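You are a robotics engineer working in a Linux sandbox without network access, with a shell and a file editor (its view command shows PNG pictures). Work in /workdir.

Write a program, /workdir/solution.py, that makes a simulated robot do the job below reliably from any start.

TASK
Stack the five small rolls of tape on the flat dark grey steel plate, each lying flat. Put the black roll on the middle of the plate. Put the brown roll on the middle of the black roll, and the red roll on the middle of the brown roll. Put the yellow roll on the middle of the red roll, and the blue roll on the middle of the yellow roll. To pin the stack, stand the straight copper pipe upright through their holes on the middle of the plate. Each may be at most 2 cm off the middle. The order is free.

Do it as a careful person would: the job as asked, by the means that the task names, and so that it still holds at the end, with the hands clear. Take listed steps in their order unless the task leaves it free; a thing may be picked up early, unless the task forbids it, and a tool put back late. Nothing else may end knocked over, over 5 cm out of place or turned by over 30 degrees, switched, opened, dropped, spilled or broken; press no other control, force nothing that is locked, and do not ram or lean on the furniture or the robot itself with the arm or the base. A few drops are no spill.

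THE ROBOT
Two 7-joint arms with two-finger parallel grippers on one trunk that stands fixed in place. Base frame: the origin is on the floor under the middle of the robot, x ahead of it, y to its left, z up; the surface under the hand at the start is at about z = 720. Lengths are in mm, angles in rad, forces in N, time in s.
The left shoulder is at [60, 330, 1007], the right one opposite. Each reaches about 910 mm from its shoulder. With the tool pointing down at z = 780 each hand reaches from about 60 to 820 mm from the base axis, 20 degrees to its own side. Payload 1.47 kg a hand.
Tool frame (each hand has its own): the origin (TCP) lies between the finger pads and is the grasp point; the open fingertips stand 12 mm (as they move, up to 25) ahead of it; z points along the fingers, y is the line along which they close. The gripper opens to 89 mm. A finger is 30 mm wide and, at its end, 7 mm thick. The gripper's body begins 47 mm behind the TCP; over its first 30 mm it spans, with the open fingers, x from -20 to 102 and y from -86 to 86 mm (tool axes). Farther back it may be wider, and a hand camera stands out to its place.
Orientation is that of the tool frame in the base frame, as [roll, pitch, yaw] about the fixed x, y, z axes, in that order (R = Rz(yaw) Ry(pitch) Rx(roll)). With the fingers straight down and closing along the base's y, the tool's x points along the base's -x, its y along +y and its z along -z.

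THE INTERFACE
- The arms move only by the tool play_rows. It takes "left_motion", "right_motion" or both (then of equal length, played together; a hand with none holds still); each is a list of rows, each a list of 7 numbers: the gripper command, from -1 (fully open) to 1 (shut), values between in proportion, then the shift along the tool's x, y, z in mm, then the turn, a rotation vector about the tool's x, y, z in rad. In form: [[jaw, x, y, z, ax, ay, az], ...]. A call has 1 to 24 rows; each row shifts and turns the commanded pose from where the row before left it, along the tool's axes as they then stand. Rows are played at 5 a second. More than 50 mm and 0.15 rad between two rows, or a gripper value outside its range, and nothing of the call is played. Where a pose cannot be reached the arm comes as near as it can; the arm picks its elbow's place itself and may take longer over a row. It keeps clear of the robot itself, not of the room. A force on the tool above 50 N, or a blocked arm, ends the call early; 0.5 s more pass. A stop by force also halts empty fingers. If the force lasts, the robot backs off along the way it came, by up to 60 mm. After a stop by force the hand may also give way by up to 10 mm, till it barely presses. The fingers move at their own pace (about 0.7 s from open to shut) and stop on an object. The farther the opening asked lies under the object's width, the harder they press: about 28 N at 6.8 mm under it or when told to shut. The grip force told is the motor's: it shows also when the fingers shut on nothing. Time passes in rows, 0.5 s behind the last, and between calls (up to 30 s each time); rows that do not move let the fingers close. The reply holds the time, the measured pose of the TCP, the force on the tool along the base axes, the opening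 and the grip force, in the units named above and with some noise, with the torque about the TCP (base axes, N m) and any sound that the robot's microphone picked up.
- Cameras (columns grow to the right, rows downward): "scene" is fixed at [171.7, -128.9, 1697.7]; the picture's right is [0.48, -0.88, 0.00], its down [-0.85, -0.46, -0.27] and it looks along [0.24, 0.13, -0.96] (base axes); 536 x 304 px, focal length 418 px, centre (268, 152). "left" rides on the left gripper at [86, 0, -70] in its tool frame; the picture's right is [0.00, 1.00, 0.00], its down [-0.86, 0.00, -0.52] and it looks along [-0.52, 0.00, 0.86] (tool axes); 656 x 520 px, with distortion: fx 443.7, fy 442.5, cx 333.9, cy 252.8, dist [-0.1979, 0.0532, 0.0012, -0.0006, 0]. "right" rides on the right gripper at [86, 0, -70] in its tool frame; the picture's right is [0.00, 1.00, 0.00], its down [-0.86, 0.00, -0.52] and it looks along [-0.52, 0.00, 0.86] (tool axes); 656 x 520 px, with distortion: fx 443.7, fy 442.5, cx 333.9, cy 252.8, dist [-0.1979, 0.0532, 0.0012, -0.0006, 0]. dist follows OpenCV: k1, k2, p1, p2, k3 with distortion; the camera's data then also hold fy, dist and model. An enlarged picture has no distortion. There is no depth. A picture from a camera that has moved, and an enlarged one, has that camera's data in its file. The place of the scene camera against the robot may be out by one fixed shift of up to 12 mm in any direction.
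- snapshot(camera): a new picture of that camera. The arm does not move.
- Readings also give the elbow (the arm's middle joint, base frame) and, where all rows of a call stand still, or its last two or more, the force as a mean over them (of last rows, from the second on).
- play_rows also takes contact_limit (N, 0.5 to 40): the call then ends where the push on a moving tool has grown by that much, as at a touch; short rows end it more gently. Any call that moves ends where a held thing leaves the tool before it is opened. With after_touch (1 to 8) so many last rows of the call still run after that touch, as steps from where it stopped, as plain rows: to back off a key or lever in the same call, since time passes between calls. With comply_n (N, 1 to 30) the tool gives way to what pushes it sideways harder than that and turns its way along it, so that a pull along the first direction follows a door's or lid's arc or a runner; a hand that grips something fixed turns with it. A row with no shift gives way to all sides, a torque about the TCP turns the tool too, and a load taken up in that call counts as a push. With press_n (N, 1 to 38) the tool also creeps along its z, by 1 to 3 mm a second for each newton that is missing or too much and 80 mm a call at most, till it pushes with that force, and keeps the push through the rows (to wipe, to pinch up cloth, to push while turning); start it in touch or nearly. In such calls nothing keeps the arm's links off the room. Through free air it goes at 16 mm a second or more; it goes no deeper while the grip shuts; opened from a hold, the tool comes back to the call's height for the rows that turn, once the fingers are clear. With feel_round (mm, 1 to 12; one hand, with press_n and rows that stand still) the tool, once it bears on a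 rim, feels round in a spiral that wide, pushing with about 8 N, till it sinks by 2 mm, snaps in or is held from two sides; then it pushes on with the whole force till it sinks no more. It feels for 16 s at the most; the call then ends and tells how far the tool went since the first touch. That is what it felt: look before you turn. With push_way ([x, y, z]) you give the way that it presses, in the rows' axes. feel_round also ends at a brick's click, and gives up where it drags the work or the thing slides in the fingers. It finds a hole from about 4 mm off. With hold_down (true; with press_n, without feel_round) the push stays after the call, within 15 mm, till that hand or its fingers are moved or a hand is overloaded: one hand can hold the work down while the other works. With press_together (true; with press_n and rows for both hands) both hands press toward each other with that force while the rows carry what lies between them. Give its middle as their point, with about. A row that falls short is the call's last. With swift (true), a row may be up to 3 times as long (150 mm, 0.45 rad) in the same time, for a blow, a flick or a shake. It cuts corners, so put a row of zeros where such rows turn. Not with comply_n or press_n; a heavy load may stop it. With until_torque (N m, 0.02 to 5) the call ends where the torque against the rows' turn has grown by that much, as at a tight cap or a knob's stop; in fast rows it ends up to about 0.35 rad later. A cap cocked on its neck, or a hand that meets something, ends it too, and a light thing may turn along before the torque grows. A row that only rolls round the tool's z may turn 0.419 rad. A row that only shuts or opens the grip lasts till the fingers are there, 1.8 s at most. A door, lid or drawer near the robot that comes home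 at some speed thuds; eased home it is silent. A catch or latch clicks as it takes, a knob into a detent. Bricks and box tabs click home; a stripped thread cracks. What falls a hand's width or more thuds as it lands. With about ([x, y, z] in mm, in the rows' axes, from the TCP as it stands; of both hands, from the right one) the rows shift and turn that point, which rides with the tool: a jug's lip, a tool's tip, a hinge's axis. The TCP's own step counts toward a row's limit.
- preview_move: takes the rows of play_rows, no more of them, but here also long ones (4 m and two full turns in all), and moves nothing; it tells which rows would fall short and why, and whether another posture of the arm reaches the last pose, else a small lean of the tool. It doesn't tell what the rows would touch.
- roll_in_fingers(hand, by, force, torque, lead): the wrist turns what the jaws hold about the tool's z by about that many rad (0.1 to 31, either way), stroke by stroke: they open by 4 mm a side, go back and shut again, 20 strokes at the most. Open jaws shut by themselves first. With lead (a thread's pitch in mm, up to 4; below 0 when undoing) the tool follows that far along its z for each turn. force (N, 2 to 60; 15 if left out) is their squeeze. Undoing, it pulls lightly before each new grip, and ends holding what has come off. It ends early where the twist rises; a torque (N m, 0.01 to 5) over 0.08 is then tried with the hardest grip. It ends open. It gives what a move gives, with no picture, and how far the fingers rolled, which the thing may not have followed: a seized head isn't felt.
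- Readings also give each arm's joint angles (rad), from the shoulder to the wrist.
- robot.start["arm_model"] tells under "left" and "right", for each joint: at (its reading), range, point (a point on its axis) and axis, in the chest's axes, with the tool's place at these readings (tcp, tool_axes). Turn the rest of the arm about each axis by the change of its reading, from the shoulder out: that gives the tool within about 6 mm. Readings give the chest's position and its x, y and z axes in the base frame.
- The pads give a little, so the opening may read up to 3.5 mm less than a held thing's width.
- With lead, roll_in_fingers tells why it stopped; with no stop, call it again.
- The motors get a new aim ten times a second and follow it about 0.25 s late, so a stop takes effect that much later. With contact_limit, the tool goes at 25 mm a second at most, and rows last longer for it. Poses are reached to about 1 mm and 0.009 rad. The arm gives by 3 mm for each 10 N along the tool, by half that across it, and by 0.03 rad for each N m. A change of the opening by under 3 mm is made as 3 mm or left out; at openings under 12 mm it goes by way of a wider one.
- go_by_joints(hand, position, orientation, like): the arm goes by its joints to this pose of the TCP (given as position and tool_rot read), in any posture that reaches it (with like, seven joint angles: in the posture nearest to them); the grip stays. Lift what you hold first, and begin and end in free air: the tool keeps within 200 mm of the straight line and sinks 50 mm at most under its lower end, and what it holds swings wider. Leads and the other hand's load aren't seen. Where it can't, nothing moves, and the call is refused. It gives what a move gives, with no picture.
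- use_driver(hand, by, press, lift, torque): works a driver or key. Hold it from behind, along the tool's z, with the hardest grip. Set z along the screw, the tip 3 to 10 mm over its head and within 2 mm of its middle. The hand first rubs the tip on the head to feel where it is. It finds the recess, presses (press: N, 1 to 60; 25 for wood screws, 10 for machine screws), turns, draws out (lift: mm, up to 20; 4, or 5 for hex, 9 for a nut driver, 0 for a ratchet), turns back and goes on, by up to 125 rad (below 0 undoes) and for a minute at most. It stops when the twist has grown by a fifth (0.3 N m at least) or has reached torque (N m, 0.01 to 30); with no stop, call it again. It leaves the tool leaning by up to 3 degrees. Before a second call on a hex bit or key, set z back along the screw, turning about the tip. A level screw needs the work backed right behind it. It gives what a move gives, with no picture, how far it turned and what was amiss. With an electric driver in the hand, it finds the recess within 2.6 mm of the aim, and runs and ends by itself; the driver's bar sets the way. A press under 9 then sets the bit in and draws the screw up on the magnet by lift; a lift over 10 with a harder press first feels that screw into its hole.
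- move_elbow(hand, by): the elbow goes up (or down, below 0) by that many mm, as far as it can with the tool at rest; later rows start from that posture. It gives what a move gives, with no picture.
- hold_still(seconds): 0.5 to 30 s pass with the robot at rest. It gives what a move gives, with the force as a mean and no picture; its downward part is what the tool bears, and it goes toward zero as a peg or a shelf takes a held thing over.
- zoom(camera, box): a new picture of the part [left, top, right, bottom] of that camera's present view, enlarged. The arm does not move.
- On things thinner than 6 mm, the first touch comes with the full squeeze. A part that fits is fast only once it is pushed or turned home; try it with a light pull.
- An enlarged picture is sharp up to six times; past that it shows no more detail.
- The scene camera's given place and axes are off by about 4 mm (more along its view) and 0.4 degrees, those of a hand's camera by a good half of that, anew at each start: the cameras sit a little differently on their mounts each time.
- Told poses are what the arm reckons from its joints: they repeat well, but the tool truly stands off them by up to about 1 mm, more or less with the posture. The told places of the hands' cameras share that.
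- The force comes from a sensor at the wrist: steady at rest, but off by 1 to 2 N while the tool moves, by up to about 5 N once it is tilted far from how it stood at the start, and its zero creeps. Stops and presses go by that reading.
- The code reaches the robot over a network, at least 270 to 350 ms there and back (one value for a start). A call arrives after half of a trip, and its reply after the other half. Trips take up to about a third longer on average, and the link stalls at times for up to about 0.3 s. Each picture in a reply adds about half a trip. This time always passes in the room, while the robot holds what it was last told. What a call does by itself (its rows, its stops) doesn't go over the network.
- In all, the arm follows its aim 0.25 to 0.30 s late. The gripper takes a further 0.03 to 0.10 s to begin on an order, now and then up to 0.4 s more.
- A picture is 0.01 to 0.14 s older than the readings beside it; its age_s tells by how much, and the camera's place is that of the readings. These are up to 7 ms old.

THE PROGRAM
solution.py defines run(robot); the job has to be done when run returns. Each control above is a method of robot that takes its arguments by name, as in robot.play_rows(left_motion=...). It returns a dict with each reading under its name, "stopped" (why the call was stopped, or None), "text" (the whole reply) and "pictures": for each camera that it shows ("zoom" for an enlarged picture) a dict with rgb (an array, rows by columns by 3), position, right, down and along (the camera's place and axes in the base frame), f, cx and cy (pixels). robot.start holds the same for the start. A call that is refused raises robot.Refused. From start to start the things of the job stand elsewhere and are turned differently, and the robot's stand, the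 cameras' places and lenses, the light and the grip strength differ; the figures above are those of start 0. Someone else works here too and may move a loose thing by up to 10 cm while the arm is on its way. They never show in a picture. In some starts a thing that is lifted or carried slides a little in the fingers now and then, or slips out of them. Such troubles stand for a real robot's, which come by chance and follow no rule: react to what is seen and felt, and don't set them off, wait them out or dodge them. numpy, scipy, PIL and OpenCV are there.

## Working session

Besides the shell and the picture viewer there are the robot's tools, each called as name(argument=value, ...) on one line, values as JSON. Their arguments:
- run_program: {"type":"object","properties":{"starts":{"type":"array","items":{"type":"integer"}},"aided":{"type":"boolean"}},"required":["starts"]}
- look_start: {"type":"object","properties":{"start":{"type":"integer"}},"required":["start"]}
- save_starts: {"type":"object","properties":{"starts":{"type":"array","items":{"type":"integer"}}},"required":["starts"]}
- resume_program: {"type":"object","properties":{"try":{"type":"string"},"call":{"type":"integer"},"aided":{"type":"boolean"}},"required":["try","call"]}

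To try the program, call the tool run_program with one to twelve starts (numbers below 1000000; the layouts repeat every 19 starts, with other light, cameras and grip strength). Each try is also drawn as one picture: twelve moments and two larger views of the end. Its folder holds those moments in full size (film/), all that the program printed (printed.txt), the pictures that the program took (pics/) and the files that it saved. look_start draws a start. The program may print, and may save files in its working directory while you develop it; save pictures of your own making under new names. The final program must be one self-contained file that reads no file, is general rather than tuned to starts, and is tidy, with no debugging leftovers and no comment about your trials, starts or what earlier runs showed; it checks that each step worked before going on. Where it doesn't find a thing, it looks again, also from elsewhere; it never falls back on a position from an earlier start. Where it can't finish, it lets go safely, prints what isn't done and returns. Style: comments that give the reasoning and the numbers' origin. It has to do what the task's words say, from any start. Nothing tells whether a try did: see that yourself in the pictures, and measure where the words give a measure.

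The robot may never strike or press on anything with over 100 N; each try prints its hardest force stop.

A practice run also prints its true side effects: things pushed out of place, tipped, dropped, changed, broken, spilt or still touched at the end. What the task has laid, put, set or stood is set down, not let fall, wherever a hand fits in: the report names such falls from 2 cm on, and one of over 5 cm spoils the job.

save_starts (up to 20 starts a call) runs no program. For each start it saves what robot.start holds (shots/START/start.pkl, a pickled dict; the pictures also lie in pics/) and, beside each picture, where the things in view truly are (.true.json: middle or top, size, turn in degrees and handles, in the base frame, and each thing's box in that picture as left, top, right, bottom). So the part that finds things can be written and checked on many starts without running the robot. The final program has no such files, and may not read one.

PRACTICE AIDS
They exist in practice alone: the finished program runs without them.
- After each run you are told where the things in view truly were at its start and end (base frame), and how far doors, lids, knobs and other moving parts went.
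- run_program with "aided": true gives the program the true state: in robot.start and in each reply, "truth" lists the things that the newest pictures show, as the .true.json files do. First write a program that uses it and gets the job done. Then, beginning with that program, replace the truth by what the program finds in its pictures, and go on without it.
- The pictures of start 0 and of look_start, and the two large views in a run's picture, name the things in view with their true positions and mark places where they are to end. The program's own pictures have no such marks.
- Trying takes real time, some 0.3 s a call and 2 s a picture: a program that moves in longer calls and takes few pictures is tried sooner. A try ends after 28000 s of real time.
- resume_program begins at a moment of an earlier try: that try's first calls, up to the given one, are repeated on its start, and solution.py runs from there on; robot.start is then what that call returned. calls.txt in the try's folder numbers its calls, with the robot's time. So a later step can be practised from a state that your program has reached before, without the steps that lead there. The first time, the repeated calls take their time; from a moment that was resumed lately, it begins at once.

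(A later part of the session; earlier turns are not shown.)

```bash
cd /workdir && cat src/c_find.py
```

```text
# -------------------------------------------------------------------------------- finding the things

def log_colours(colours):
    return np.log(np.asarray(colours, np.float32) + 6)


def chroma(colours):
    """log(red / green) and log(blue / green): the same in light and shade."""
    logs = log_colours(colours)
    return np.stack([logs[..., 0] - logs[..., 1], logs[..., 2] - logs[..., 1]], -1)


def moved(image, offset):
    """The image read at each cell plus an offset (rows, columns)."""
    move = np.float32([[1, 0, -offset[1]], [0, 1, -offset[0]]])
    return cv2.warpAffine(image, move, image.shape[1::-1], flags=cv2.INTER_NEAREST)


def top_view(view, z, middle, half, step):
    """The picture redrawn to scale on the level plane at z: colours, validity and each cell's place."""
    offsets = np.arange(-half, half + step / 2, step)
    places = np.stack(np.meshgrid(middle[0] + offsets, middle[1] + offsets, [z], indexing="ij"), -1)[:, :, 0]
    colours, valid = view.sample(view.project(places))
    return colours, valid, places


def footprint(view, z):
    """Where the view's axis meets the plane at z."""
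    return view.position + view.axes[:, 2] * (z - view.position[2]) / min(view.axes[2, 2], -0.3)


def peaks(score, floor, spacing, most):
    i, j = np.nonzero((score > floor) & (score == ndimage.maximum_filter(score, spacing)))
    return [(i[k], j[k]) for k in np.argsort(-score[i, j])[:most]]


def steepest(rise, positions):
    """Sub-step place and size of the highest value in each row."""
    index = np.clip(rise.argmax(1), 1, rise.shape[1] - 2)
    before, at, after = (rise[np.arange(len(rise)), index + d] for d in (-1, 0, 1))
    shift = np.clip(0.5 * (before - after) / np.minimum(before + after - 2 * at, -1e-9), -1, 1)
    return np.interp(index + shift, np.arange(len(positions)), positions), at


def core_edge(view, centre, axis, reach):
    """Pixels along the outer edge of a roll's white core, searched within reach (mm) of the guess."""
    pixel = np.linalg.norm(centre - view.position) / view.focal[0]
    radii = CORE_RADIUS + np.arange(-reach - 1.5, reach + 1.6, 0.15)
    pixels = view.project(circle_points(centre, axis, radii, 72))
    colours, valid = view.sample(pixels)
    # The core is the only part that is bright in all three channels, whatever the tape's colour.
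    white = colours.min(2)
    fall = -ndimage.gaussian_filter1d(white, max(0.3, 0.5 * pixel) / 0.15, axis=1, order=1, mode="nearest")
    radius, strength = steepest(fall[:, 10:-10], radii[10:-10])
    good = valid.all(1) & (strength > max(0.3 * np.percentile(strength, 70), 0.3))
    spokes = circle_points(np.zeros(3), axis, [1.0], 72)[:, 0]
    return view.project(centre + spokes * radius[:, None])[good]


def ring_radii(view, rays, centre, axis):
    """How far from the ring's axis each ray meets the ring's plane."""
    rays = rays @ view.axes.T
    hits = view.position + rays * (((centre - view.position) @ axis) / (rays @ axis))[:, None]
    return np.linalg.norm(hits - centre, axis=1)


def fit_ring(view, centre, axis=UP, reach=4.0, free=False):
    """Fit a roll's upper face near a guess: in the guess's plane, or with free height and tilt.

    Returns None unless much of the core's edge is seen on one circle, with plain tape round it."""
    centre, axis = np.array(centre, float), unit(axis)
    pixel = np.linalg.norm(centre - view.position) / view.focal[0]
    true_radius = CORE_RADIUS + view.bloom * pixel
    for window in (reach, min(reach, 2.5), 1.5):
        edge = core_edge(view, centre, axis, window)
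        if len(edge) < 24:
            return None
        rays = view.local_rays(edge)
        first, second = across(axis)

        def shape(x):
            middle = centre + x[0] * first + x[1] * second
            if free:
                return middle + x[2] * axis, unit(axis + (x[3] * first + x[4] * second) / CORE_RADIUS), true_radius
            return middle, axis, true_radius + x[2]

        def misfit(x):
            middle, normal, radius = shape(x)
            return np.append(ring_radii(view, rays, middle, normal) - radius, 0.02 * x[2:])

        fit = least_squares(misfit, np.zeros(5 if free else 3), loss="cauchy", f_scale=window / 6)
        centre, axis, radius = shape(fit.x)
    support = np.sum(np.abs(fit.fun[:len(rays)]) < 0.25 + 0.4 * pixel) / 72
    radii = np.array([CORE_RADIUS - 0.9, 21, 23, 25]) * radius / true_radius
    colours, valid = view.sample(view.project(circle_points(centre, axis, radii, 72)))
    colours = colours[valid.all(1)]
    if support < 0.4 or len(colours) < 24:
        return None
    core, tape = np.median(colours[:, 0], 0), np.median(colours[:, 1:], (0, 1))
    mottle = np.median(np.abs(chroma(colours[:, 1:]) - chroma(tape)).mean(2))
    colour = min(HUES, key=lambda name: np.linalg.norm(chroma(tape) - HUES[name]))
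    # Brass fittings show a bright rim too, but a yellow one; white things have no darker tape round it.
    white_core = chroma(core)[1] > (-0.6 if colour == "yellow" else -0.4)
    darker = (log_colours(core) - log_colours(tape)).max() > (0.65 if colour == "black" else 0.4)
    if mottle > 0.16 or not white_core or not darker or np.linalg.norm(chroma(tape) - HUES[colour]) > 0.7:
        return None
    return dict(view=view, centre=centre, axis=axis, radius=radius, excess=radius - true_radius,
                support=support, colour=colour)


def find_rings(view, z, middle=None, half=330.0):
    """Rolls lying flat with their upper face near height z, anywhere in the view or near middle."""
    step = 1.25
    colours, valid, places = top_view(view, z, footprint(view, z) if middle is None else middle, half, step)
    white = np.log(cv2.GaussianBlur(colours, (0, 0), 0.7).min(2) + 10)
    bright = cv2.dilate(white, np.ones((3, 3), np.uint8))
    # Count the directions in which a white core lies just inside darker tape.
    votes = np.zeros(white.shape, np.float32)
    for angle in np.arange(24) * np.pi / 12:
        way = heading(angle) / step
        tape = np.maximum(moved(white, 21.5 * way), moved(white, 25 * way))
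        contrast = np.clip((moved(bright, (CORE_RADIUS - 1) * way) - tape) / 0.4, -0.5, 1)
        votes += contrast * moved(valid.astype(np.float32), 25 * way) / 24
    rings = [fit_ring(view, places[peak]) for peak in peaks(cv2.GaussianBlur(votes, (0, 0), 1), 0.42, 21, 14)]
    return [ring for ring in rings if ring and abs(ring["excess"]) < 1.8]


def triangulate(rings):
    """The point where the lines of sight to these rings come nearest to each other."""
    eyes = np.array([ring["view"].position for ring in rings])
    ways = np.array([unit(ring["centre"] - ring["view"].position) for ring in rings])
    square = np.eye(3) - ways[:, :, None] * ways[:, None, :]
    return np.linalg.solve(square.sum(0), np.einsum("nij,nj->i", square, eyes))


def rings_in_stereo(views, heights):
    """Rolls that at least two views of one station agree on in place, colour and size."""
    found = []
    for z in heights:
        rings = [ring for view in views for ring in find_rings(view, z)]
        while rings:
            first = rings[0]
            same = [ring["colour"] == first["colour"] and apart(ring["centre"], first["centre"]) < 12 for ring in rings]
            group = list({id(ring["view"]): ring for ring in itertools.compress(rings, same)}.values())
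            rings = [ring for ring, taken in zip(rings, same) if not taken]
            # Folds of a rag and the foot of a bottle can pass for half a ring, but not for most of one.
            if len(group) < 2 or max(ring["support"] for ring in group) < 0.7:
                continue
            centre = triangulate(group)
            eye = group[0]["view"].position[2]
            radius = np.mean([ring["radius"] for ring in group]) * (eye - centre[2]) / (eye - z)
            if (abs(centre[2] - z) < 35 and abs(radius - CORE_RADIUS - 0.3) < 0.9
                    and all(apart(centre, other["centre"]) > 12 for other in found)):
                found.append(dict(centre=centre, colour=first["colour"], rings=group))
    return found


def strongest_cluster(finds, radius, weight):
    """The finds that lie together where they weigh most."""
    groups = [[other for other in finds if apart(other["centre"], find["centre"]) < radius] for find in finds]
    return max(groups, key=lambda group: sum(map(weight, group)), default=[])


def plate_holes(turn):
    axes = np.array([heading(turn), heading(turn + np.pi / 2)])
    return (np.array([(1, 1), (1, -1), (-1, -1), (-1, 1)]) * PLATE_HOLES) @ axes


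def dark_dots(colours, valid, step):
    """0 to 1: how much darker each cell is than everything just outside a screw hole's size."""
    grey = log_colours(cv2.GaussianBlur(colours, (0, 0), 1.5 / step)).mean(2)
    around = np.min([moved(grey, 7.5 / step * heading(angle)) for angle in np.arange(8) * np.pi / 4], 0)
    return (np.clip((around - grey) / 0.45, 0, 1) * valid).astype(np.float32), grey


def find_plate(view, middle=None, half=300.0):
    """The plate, known by a dark screw hole in each corner of a grey face: middle, turn and score."""
    step = 1.5
    z = TABLE + PLATE_HEIGHT
    colours, valid, places = top_view(view, z, footprint(view, z) if middle is None else middle, half, step)
    dots, grey = dark_dots(colours, valid, step)
    # The widened dots forgive the steps in the turn; the sharp ones still mark the best place.
    dots = 0.75 * cv2.dilate(dots, np.ones((3, 3), np.uint8)) + 0.25 * cv2.GaussianBlur(dots, (0, 0), 1)
    tint = chroma(cv2.GaussianBlur(colours, (0, 0), 2.0))
    steel = np.clip((0.5 - np.abs(tint[..., 0] - tint[..., 1])) / 0.2, 0, 1) * valid
    best = None
    for turn in np.radians(np.arange(0, 180, 2.0)):
        holes = plate_holes(turn)
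        score = sum(moved(dots, hole / step) for hole in holes)
        peak = np.unravel_index(score.argmax(), score.shape)
        if score[peak] <= (best["score"] if best else 2.3):
            continue
        # Print and the gaps in a coil of cable make dark dots too, but not on one even, grey face.
        border = np.linspace(holes, np.roll(holes, 1, 0), 7)[1:-1].reshape(-1, 3)
        i, j = np.clip(np.round(peak + border[:, :2] / step).astype(int), 0, len(grey) - 1).T
        if steel[i, j].mean() > 0.5 and np.median(np.abs(grey[i, j] - np.median(grey[i, j]))) < 0.2:
            best = dict(centre=places[peak], turn=turn, score=float(score[peak]))
    return best


def plate_in_place(view, plate):
    """Whether two or more of the plate's holes show where they were; a near view can't hold all four."""
    colours, valid, places = top_view(view, plate["centre"][2], plate["centre"], 100, 1.5)
    dots = dark_dots(colours, valid, 1.5)[0]
    return sum(dots[np.linalg.norm(places - plate["centre"] - hole, axis=2) < 5].max() > 0.6
               for hole in plate_holes(plate["turn"])) >= 2


def copper_likeness(colours):
    """0 for wood, steel, brass and red things, up to 1 for copper, whose red is about twice its green."""
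    red, blue = np.moveaxis(chroma(colours), -1, 0)
    return (np.clip((red - 0.3) / 0.2, 0, 1) * np.clip((1.15 - red) / 0.2, 0, 1)
            * np.clip((-blue - 0.25) / 0.2, 0, 1) * np.clip((blue + 0.5 + 1.2 * red) / 0.2, 0, 1)).astype(np.float32)


def pipe_candidates(view, middle=None, half=330.0):
    """Lying pipes: copper-coloured bars of the pipe's size with something else all round them."""
    step = 2.0
    z = TABLE + PIPE_RADIUS
    colours, valid, places = top_view(view, z, footprint(view, z) if middle is None else middle, half, step)
    colours = cv2.GaussianBlur(colours, (0, 0), 0.7)
    tint = chroma(colours)
    # Warm light on the wood must not pass for copper, so the bar is judged against its surroundings.
    warmth = np.clip(tint[..., 0] - tint[..., 1], 0, 1.3) * valid
    copper = copper_likeness(colours) * valid
    a, b = np.mgrid[-40:41, -40:41] * step
    scores, turns = [], np.radians(np.arange(0, 180, 6.0))
    for turn in turns:
        along, aside = a * np.cos(turn) + b * np.sin(turn), b * np.cos(turn) - a * np.sin(turn)

        def mean(image, where):
            return cv2.filter2D(image.astype(np.float32), -1, (where / where.sum()).astype(np.float32),
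                                borderType=cv2.BORDER_CONSTANT)

        thirds = [(np.abs(along - at) < 17) & (np.abs(aside) < 9) for at in (-39, 0, 39)]
        flanks = [(np.abs(along) < 55) & (np.abs(aside - at) < 4) for at in (-19, 19)]
        contrast = np.min([mean(warmth, part) for part in thirds], 0) - np.max([mean(warmth, f) for f in flanks], 0)
        scores.append(np.minimum(contrast, mean(copper, thirds[0] | thirds[1] | thirds[2])))
    best, which = np.max(scores, 0), np.argmax(scores, 0)
    return [dict(centre=places[peak], axis=heading(turns[which[peak]]), score=float(best[peak]))
            for peak in peaks(best, 0.15, 31, 3)]


def pipe_picture(view, centre, axis, along, aside):
    """The picture redrawn on the plane that holds the pipe's axis and faces the camera."""
    side = unit(np.cross(axis, centre - view.position))
    points = centre + along[:, None, None] * axis + aside[None, :, None] * side
    colours, valid = view.sample(view.project(points))
    # Hue counts more than brightness: shine runs along the pipe in streaks that mimic its edges.
    features = np.dstack([chroma(colours), 0.25 * log_colours(colours).mean(2)])
    return features, copper_likeness(colours) * valid, valid, side


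def fit_pipe_sides(view, centre, axis, span=(-55.0, 55.0), reach=8.0):
    """Shift and turn a guessed pipe, across this view, onto its two outlines: centre and axis, or None.

    Only the part of the pipe within span (mm from its middle) is looked at."""
    step = 0.25
    along = np.arange(span[0], span[1], 1.5)
    aside = np.arange(-reach - 17, reach + 17, step)
    features, copper, valid, side = pipe_picture(view, centre, axis, along, aside)
    pixel = np.linalg.norm(centre - view.position) / view.focal[0]
    rise = ndimage.gaussian_filter1d(features, max(0.5, 0.8 * pixel) / step, axis=1, order=1) / step
    warmer = rise[..., 0] - rise[..., 1]  # the hue gets warmer on entering the pipe
    # The square root lets a long faint outline outweigh a short strong edge behind the pipe.
    edges = [np.sqrt(np.maximum(np.linalg.norm(rise, axis=2) + 0.5 * sign * warmer, 0)) * valid for sign in (1, -1)]
    edges = [ndimage.gaussian_filter1d(edge, 0.4 / step, axis=1) for edge in edges]
    filled = ndimage.uniform_filter1d(copper, int(18 / step), axis=1)
    shifts = np.arange(-reach, reach + step, max(step, reach / 32))
    share = (along - span[0]) / (span[1] - span[0])
    lines = shifts[:, None, None] * (1 - share) + shifts[None, :, None] * share

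    def on_lines(image, offset):
        return image[np.arange(len(along)), np.round((lines + offset - aside[0]) / step).astype(int)].mean(2)

    inside = on_lines(filled, 0)
    # The soldered sleeve round the pipe's middle is about 1 mm thicker all round.
    outline = np.max([np.sqrt(on_lines(edges[0], -half) * on_lines(edges[1], half))
                      for half in PIPE_RADIUS + np.array([-0.3, 0.1, 0.5, 0.9])], 0)
    i, j = np.unravel_index((outline * (0.5 + inside)).argmax(), inside.shape)
    if inside[i, j] < 0.3 or outline[i, j] < 1.25 * np.median(edges[0][valid]):
        return None
    first, last = centre + span[0] * axis + shifts[i] * side, centre + span[1] * axis + shifts[j] * side
    axis = unit(last - first)
    return first - span[0] * axis, axis


def fit_pipe_end(view, centre, axis, reach=15.0):
    """How far along the axis the pipe's end (the one that the axis points to) lies from the guess."""
    step = 0.25
    along = PIPE_LENGTH / 2 + np.arange(-reach - 4, reach + 4, step)
    ray = unit(centre + axis * PIPE_LENGTH / 2 - view.position)
    slant = (ray @ axis) / np.linalg.norm(np.cross(ray, axis))
    profile = []
    for aside in np.linspace(-8, 8, 9):
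        # The rim's nearer half shows as an arc that bulges or dips with the slant of the view.
        bulge = np.sqrt(PIPE_RADIUS ** 2 - aside ** 2) * slant
        features, _, valid, _ = pipe_picture(view, centre, axis, along + bulge, np.array([aside]))
        rise = ndimage.gaussian_filter1d(features[:, 0], 0.7 / step, axis=0, order=1) / step
        profile.append(np.sqrt(np.maximum(np.linalg.norm(rise, axis=1) - 0.5 * (rise[:, 0] - rise[:, 1]), 0))
                       * valid[:, 0])
    profile = np.mean(profile, 0)[16:-16]
    (place,), (strength,) = steepest(profile[None], along[16:-16])
    return place - PIPE_LENGTH / 2 if strength > 1.6 * np.median(profile) + 0.02 else None


def meet_plane(view, centre, axis, point, normal):
    """Slide a fitted pipe along the lines of sight onto a plane that it is known to lie in."""
    ends = []
    for sign in (-1, 1):
        ray = centre + sign * axis * PIPE_LENGTH / 2 - view.position
        ends.append(view.position + ray * ((point - view.position) @ normal) / (ray @ normal))
    return (ends[0] + ends[1]) / 2, unit(ends[1] - ends[0])


def fit_lying_pipe(view, centre, axis):
    """Refine a pipe on the bench; it counts only with both outlines and two ends a pipe's length apart."""
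    for reach in (10.0, 3.0):
        sides = fit_pipe_sides(view, centre, axis, reach=reach)
        if sides is None:
            return None
        centre, axis = meet_plane(view, *sides, centre, UP)
        ahead, behind = (fit_pipe_end(view, centre, sign * axis, reach=reach * 1.5 + 3) for sign in (1, -1))
        if ahead is None or behind is None or abs(ahead + behind) > 7:
            return None
        centre = centre + axis * (ahead - behind) / 2
    return dict(centre=centre, axis=axis)


def find_pipes(view, middle=None, half=330.0):
    fits = [fit_lying_pipe(view, found["centre"], found["axis"]) for found in pipe_candidates(view, middle, half)]
    return [fit for fit in fits if fit]


def pipe_stands_out(view, top):
    """Whether copper shows just over a full stack's hole, in a view from the side.

    The hand's shadow dulls it, so any warm hue counts: all else there is blue tape or white core."""
    front = unit(level(view.position - top))
    aside, up = np.meshgrid(np.arange(-9, 10, 2.0), np.arange(6, 25, 3.0))
    points = top + 10 * front + aside[..., None] * np.cross(UP, front) + up[..., None] * UP
    colours, valid = view.sample(view.project(points))
    red, blue = np.moveaxis(chroma(colours), -1, 0)
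    return bool(np.mean((red > 0.25) & (blue < -0.05) & valid) > 0.5)
```

```bash
cd /workdir && cat src/d_arms.py src/e_bench.py
```

```text
# ------------------------------------------------------------------------------------ moving the arms

class Arms:
    """The robot's calls in terms of poses (position, tool axes) in the base frame."""

    # From the arm model: the wrist lies 247 mm behind the TCP and 76 mm off the tool's axis,
    # and at most 649 mm from the shoulder. The last 15 mm are left unused.
    FLANGE, WRIST_OFFSET, STRETCH = 247.0, 76.0, 634.0
    # Joint angles with the elbow up and a little outward, and every joint far from its ends.
    EASY = [0.9, -0.7, -0.8, 2.5, -0.6, 0.8, 0.3]

    def __init__(self, robot):
        self.robot, self.reading = robot, robot.start
        chest, model = np.array(robot.start["chest position"]), robot.start["arm_model"]
        self.shoulder = {hand: chest + model[hand]["point"][0] for hand in HANDS}
        self.aim = {hand: self.pose(hand) for hand in HANDS}
        self.opening = {hand: FULL_OPENING for hand in HANDS}
        # The last joint can't pass the pose in which the camera faces the shoulder, so the
        # azimuth is counted on from outward (0), on the side where that joint stands now.
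        self.azimuth = {}
        for hand in HANDS:
            twist = robot.start[hand + "_joint angles"][6] * np.sign(model[hand]["axis"][6][2])
            guess = self.outward(hand, self.aim[hand][0]) + twist
            self.azimuth[hand] = guess + wrap(azimuth_of(self.aim[hand][1]) - guess)

    def pose(self, hand):
        return (np.array(self.reading[hand + "_position"], float),
                Rot.from_euler("xyz", self.reading[hand + "_tool_rot"]).as_matrix())

    def width(self, hand):
        return self.reading[hand + "_gripper_width"]

    def outward(self, hand, position):
        return bearing(position - self.shoulder[hand])

    def wrist(self, hand, position, axes):
        flange = position - self.FLANGE * axes[:, 2]
        back = self.shoulder[hand] - flange
        return flange + self.WRIST_OFFSET * unit(back - (back @ axes[:, 2]) * axes[:, 2])

    def reaches(self, hand, position, axes):
        wrist = self.wrist(hand, position, axes)
        # Nearer than 170 mm to the shoulder the arm folds onto itself; between the shoulders is the trunk.
        trunk = wrist[0] < self.shoulder[hand][0] + 110 and abs(wrist[1]) < abs(self.shoulder[hand][1])
        return 170 < np.linalg.norm(wrist - self.shoulder[hand]) < self.STRETCH and not trunk

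    def strained(self, hand):
        """Whether the elbow, which the arm moves as it likes, has drifted to where joints may run out."""
        joints = np.abs(self.reading[hand + "_joint angles"])
        return max(joints[0], joints[2], joints[4]) > 1.9 or joints[1] > 1.3  # they end at 3.05 and 2.0

    def skin(self, hand, position, axes, shape):
        """Points on a shape that rides with the tool, and on the forearm; the elbow stands above that line."""
        wrist = self.wrist(hand, position, axes)
        back = unit(self.shoulder[hand] - wrist)
        return np.concatenate([position + shape @ axes.T, rod_points(wrist - 45 * back, wrist + 250 * back, 52, 20)])

    def bones(self, hand, position, axes):
        """The middle line of the hand and the arm, to keep the two arms apart."""
        flange = position - self.FLANGE * axes[:, 2]
        return np.concatenate([np.linspace(position, flange, 9), [position + axes @ CAMERA_AT],
                               np.linspace(self.wrist(hand, position, axes), self.shoulder[hand], 14)])

    def rows(self, hand, path, step):
        """Rows that lead through a path's poses, at most step mm and 0.13 rad each (the limit is 0.15)."""
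        jaw = float(np.clip(1 - 2 * self.opening[hand] / FULL_OPENING, -1, 1))
        rows, (position, axes) = [], self.aim[hand]
        for goal, goal_axes in path:
            turn = Rot.from_matrix(axes.T @ goal_axes).as_rotvec()
            count = int(np.ceil(max(np.linalg.norm(goal - position) / step, np.linalg.norm(turn) / 0.13, 1e-3)))
            for k in range(count):
                now = axes @ Rot.from_rotvec(turn * k / count).as_matrix()
                rows.append([jaw, *(now.T @ (goal - position) / count).tolist(), *(turn / count).tolist()])
            position, axes = goal, goal_axes
        return rows

    def play(self, paths, step=40.0, touch=None):
        """Move one or both hands along their paths; with touch (N), stop at a push that strong.

        Returns whether all rows were played and the hands arrived."""
        rows = {hand: self.rows(hand, path, step) for hand, path in paths.items()}
        count = max(map(len, rows.values())) + (0 if touch else 1)  # a row at rest lets the arm settle
        for motion in rows.values():
            motion += [[motion[0][0]] + [0.0] * 6] * (count - len(motion))
        options = {"contact_limit": touch} if touch else {}
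        for first in range(0, count, 24):
            motions = {hand + "_motion": motion[first:first + 24] for hand, motion in rows.items()}
            self.reading = self.robot.play_rows(**motions, **options)
            if self.reading["stopped"]:
                break
        done = not self.reading["stopped"]
        for hand, path in paths.items():
            (position, axes), (goal, goal_axes) = self.pose(hand), path[-1]
            arrived = np.linalg.norm(position - goal) < 6 and Rot.from_matrix(axes.T @ goal_axes).magnitude() < 0.05
            done = done and arrived
            # Rows go on from the commanded pose; after a stop that is about where the tool stands.
            self.aim[hand] = (goal, goal_axes) if done else (position, axes)
            self.azimuth[hand] = self.unwound(hand, path, axes)
        return done

    def unwound(self, hand, path, axes):
        """The azimuth of these axes, counted on through the turns of the path that led there."""
        azimuths = np.unwrap([self.azimuth[hand]] + [azimuth_of(along) for _, along in path])
        nearest = azimuths[np.abs(wrap(azimuths - azimuth_of(axes))).argmin()]
        return nearest + wrap(azimuth_of(axes) - nearest)

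    def shift(self, hand, by, step=40.0, touch=None):
        position, axes = self.aim[hand]
        return self.play({hand: [(position + by, axes)]}, step, touch)

    def trim(self, hand, position, axes):
        """Go to a pose near by as the readings see it, whatever lies between them and the commanded pose."""
        (aim, aim_axes), (now, now_axes) = self.aim[hand], self.pose(hand)
        return self.play({hand: [(aim + position - now, axes @ now_axes.T @ aim_axes)]}, 20.0)

    def grip(self, hand, opening):
        self.opening[hand] = opening
        self.reading = self.robot.play_rows(**{hand + "_motion": self.rows(hand, [self.aim[hand]], 1.0)})

    def change_posture(self, hand, position, axes):
        """Go to a pose by the joints, into an easy posture. The way there isn't straight."""
        try:
            self.reading = self.robot.go_by_joints(hand=hand, position=position.tolist(), like=self.EASY,
                                                   orientation=Rot.from_matrix(axes).as_euler("xyz").tolist())
        except self.robot.Refused:
            return False
        self.aim[hand] = self.pose(hand)
        outward = self.outward(hand, position)
        self.azimuth[hand] = outward + wrap(azimuth_of(self.aim[hand][1]) - outward)
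        return np.linalg.norm(self.aim[hand][0] - position) < 6

    def sweep(self, hand, position, axes):
        """Poses, about a row apart, straight from the commanded pose to this one, turning the open way round."""
        start, start_axes = self.aim[hand]
        outward = self.outward(hand, position)
        begin, end = self.azimuth[hand], outward + wrap(azimuth_of(axes) - outward)
        leans = [Rot.from_rotvec(-angle * UP) * Rot.from_matrix(m) for angle, m in ((begin, start_axes), (end, axes))]
        tip = (leans[0].inv() * leans[1]).as_rotvec()
        count = int(np.ceil(max(np.linalg.norm(position - start) / 36,
                                np.hypot(end - begin, np.linalg.norm(tip)) / 0.12, 1)))
        return [(start + share * (position - start),
                 (Rot.from_rotvec((begin + share * (end - begin)) * UP) * leans[0] * Rot.from_rotvec(share * tip))
                 .as_matrix()) for share in np.linspace(0, 1, count + 1)]
# --------------------------------------------------------------------------- what is known of the bench

def seat(count):
    """The height of the stack's top when it holds so many rolls."""
    return TABLE + PLATE_HEIGHT + count * ROLL_HEIGHT


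def near_rod(start, end, radius):
    """The grid cells within a radius of a line, seen from above."""
    way, offset = (end - start)[:2], GRID - start[:2]
    share = np.clip(offset @ way / max(way @ way, 1e-6), 0, 1)
    return np.linalg.norm(offset - share[..., None] * way, axis=2) < radius


class Bench:
    """The places of the things, how far the job has got, and the clutter round them."""

    def __init__(self):
        self.calibration = Calibration()
        self.clutter = np.zeros(GRID.shape[:2])
        self.plate = self.pipe = None
        self.rolls = {}  # colour: the middle of that roll's upper face
        self.moves = dict.fromkeys(ORDER, 0)  # how often each roll may have changed its place
        self.stacked = 0  # so many rolls, in their order, lie on the plate
        self.offsets = {}  # colour: how far a stacked roll lies off the stack's axis
        self.pinned = False

    def note(self, ring):
        """Take a close sight of a roll as its place, and learn the camera's errors from it."""
        colour = ring["colour"]
        if colour not in self.rolls or apart(ring["centre"], self.rolls[colour]) > 3:
            self.moves[colour] += 1
        self.rolls[colour] = ring["centre"]
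        if self.lies_flat(ring["centre"]) and abs(ring["excess"]) < 0.6:
            self.calibration.add(ring, f"{colour} {self.moves[colour]}", ring["centre"][2])
            self.calibration.solve()

    @staticmethod
    def lies_flat(top):
        return np.isclose(top[2], [TABLE + ROLL_HEIGHT] + [seat(count) for count in range(1, 6)]).any()

    def take_stock(self, stations, untouched):
        """Work everything out anew from a survey: three views from each station."""
        # One search plane finds rolls within 20 mm of it; before any work all are on the bench top.
        planes = [TABLE + ROLL_HEIGHT] if untouched else [TABLE + 22, TABLE + 57, TABLE + 92]
        finds = [find for views in stations for find in rings_in_stereo(views, planes)]
        groups = {colour: strongest_cluster([find for find in finds if find["colour"] == colour], 15,
                                            lambda find: len(find["rings"])) for colour in ORDER}
        for colour, group in groups.items():
            self.moves[colour] += 1
            # A focal length that is 1.5 % off puts the bench top 6 mm too high or too low.
            if group and abs(np.median([find["centre"][2] for find in group]) - TABLE - ROLL_HEIGHT) < 8:
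                for ring in (ring for find in group for ring in find["rings"]):
                    self.calibration.add(ring, f"{colour} {self.moves[colour]}", TABLE + ROLL_HEIGHT)
        self.calibration.solve()
        views = [view for views in stations for view in views]
        for view in views:
            view.correct(self.calibration.error[view.hand])

        # A find with all four holes weighs several times as much as one with three.
        plates = strongest_cluster([plate for plate in map(find_plate, views) if plate], 8, lambda p: p["score"] - 2.6)
        if plates and max(plate["score"] for plate in plates) > 3.2:
            self.plate = dict(max(plates, key=lambda plate: plate["score"]),
                              centre=np.median([plate["centre"] for plate in plates], 0))
        elif not (self.plate and any(plate_in_place(view, self.plate) for view in views)):
            self.plate = None
        self.rolls = {colour: self.place_of(group) for colour, group in groups.items() if group}
        self.clutter = height_map([sweep_heights(views[0], views[1:]) for views in stations])
        if self.plate:
            self.count_stack()
        pipes = strongest_cluster([pipe for views in stations for view in views[:2] for pipe in find_pipes(view)],
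                                  8, lambda pipe: 1)
        self.pipe = min(pipes, key=lambda one: sum(apart(one["centre"], p["centre"]) for p in pipes), default=None)
        for area, height in self.shapes(8.0).values():  # the things of the job move, so they're kept apart
            self.clutter[area & (self.clutter < height + 25)] = 0

    def place_of(self, group):
        """A roll's place from all its sights, at the height of a roll lying flat if it is near one."""
        guess = np.median([find["centre"] for find in group], 0)
        rings = [fit_ring(ring["view"], guess, reach=7.0) for find in group for ring in find["rings"]]
        rings = [ring for ring in rings if ring]
        if len(rings) < 2:
            return guess
        centre = triangulate(rings)
        heights = [TABLE + ROLL_HEIGHT]
        if self.plate and apart(centre, self.plate["centre"]) < 90:
            heights += [seat(count) for count in range(1, 6)]
        nearest = min(heights, key=lambda z: abs(z - centre[2]))
        return np.append(centre[:2], nearest if abs(nearest - centre[2]) < 4 else centre[2])

    def count_stack(self):
        """How many of the stacked rolls are still in place. Only the top one shows: its height tells the rest."""
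        middle = self.plate["centre"]
        pile_height = np.median(self.clutter[near_rod(middle, middle, ROLL_RADIUS - 4)])
        while self.stacked:
            top = self.rolls.get(ORDER[self.stacked - 1])
            if top is None and pile_height > seat(self.stacked) - ROLL_HEIGHT / 2:
                break  # there, but covered by something
            if top is not None and apart(top, middle) < 8 and abs(top[2] - seat(self.stacked)) < 5:
                break
            self.stacked -= 1
        for count, colour in enumerate(ORDER[:self.stacked], 1):
            shows = count == self.stacked and colour in self.rolls
            place = self.rolls[colour] if shows else middle + self.offsets[colour]
            self.rolls[colour] = np.append(place[:2], seat(count))

    def shapes(self, margin=0.0):
        """The grid cells that each thing of the job covers, and its height."""
        shapes = {colour: (near_rod(top, top, ROLL_RADIUS + margin), top[2]) for colour, top in self.rolls.items()}
        if self.plate:
            turn, offset = self.plate["turn"], GRID - self.plate["centre"][:2]
            local = offset @ np.array([heading(turn), heading(turn + np.pi / 2)])[:, :2].T
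            shapes["plate"] = (np.abs(local) < PLATE_SIZE / 2 + margin).all(2), seat(0)
        if self.pinned:
            top = self.rolls[ORDER[-1]]
            shapes["pipe"] = near_rod(top, top, PIPE_RADIUS + margin), seat(0) + PIPE_LENGTH
        elif self.pipe:
            centre, half = self.pipe["centre"], self.pipe["axis"] * PIPE_LENGTH / 2
            shapes["pipe"] = near_rod(centre - half, centre + half, PIPE_RADIUS + margin), TABLE + 2 * PIPE_RADIUS
        return shapes

    def obstacles(self, *but):
        height = self.clutter.copy()
        for name, (area, top) in self.shapes().items():
            if name not in but:
                height[area] = np.maximum(height[area], top)
        return Obstacles(height)

    def stack_parts(self):
        return ("plate",) + ORDER[:self.stacked]

    def stack_top(self):
        """The point on the stack's axis where the next thing goes."""
        if self.stacked == 0:
            return self.plate["centre"]
        colour = ORDER[self.stacked - 1]
        return self.rolls[colour] - self.offsets[colour]

    def free_spot(self, near):
        """The nearest place on the bench top with room for a roll and for the fingers round it."""
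        taken = self.obstacles().grown[0] > 0
        # The bench is known to be there where the plate is, and a hand's width nearer.
        taken |= GRID[..., 0] < self.plate["centre"][0] - 170
        places = GRID[ndimage.distance_transform_edt(~taken) * CELL > ROLL_RADIUS + 35]
        if not len(places):
            raise Setback("there is no free spot on the bench")
        return np.append(places[np.linalg.norm(places - near[:2], axis=1).argmin()], TABLE)
```

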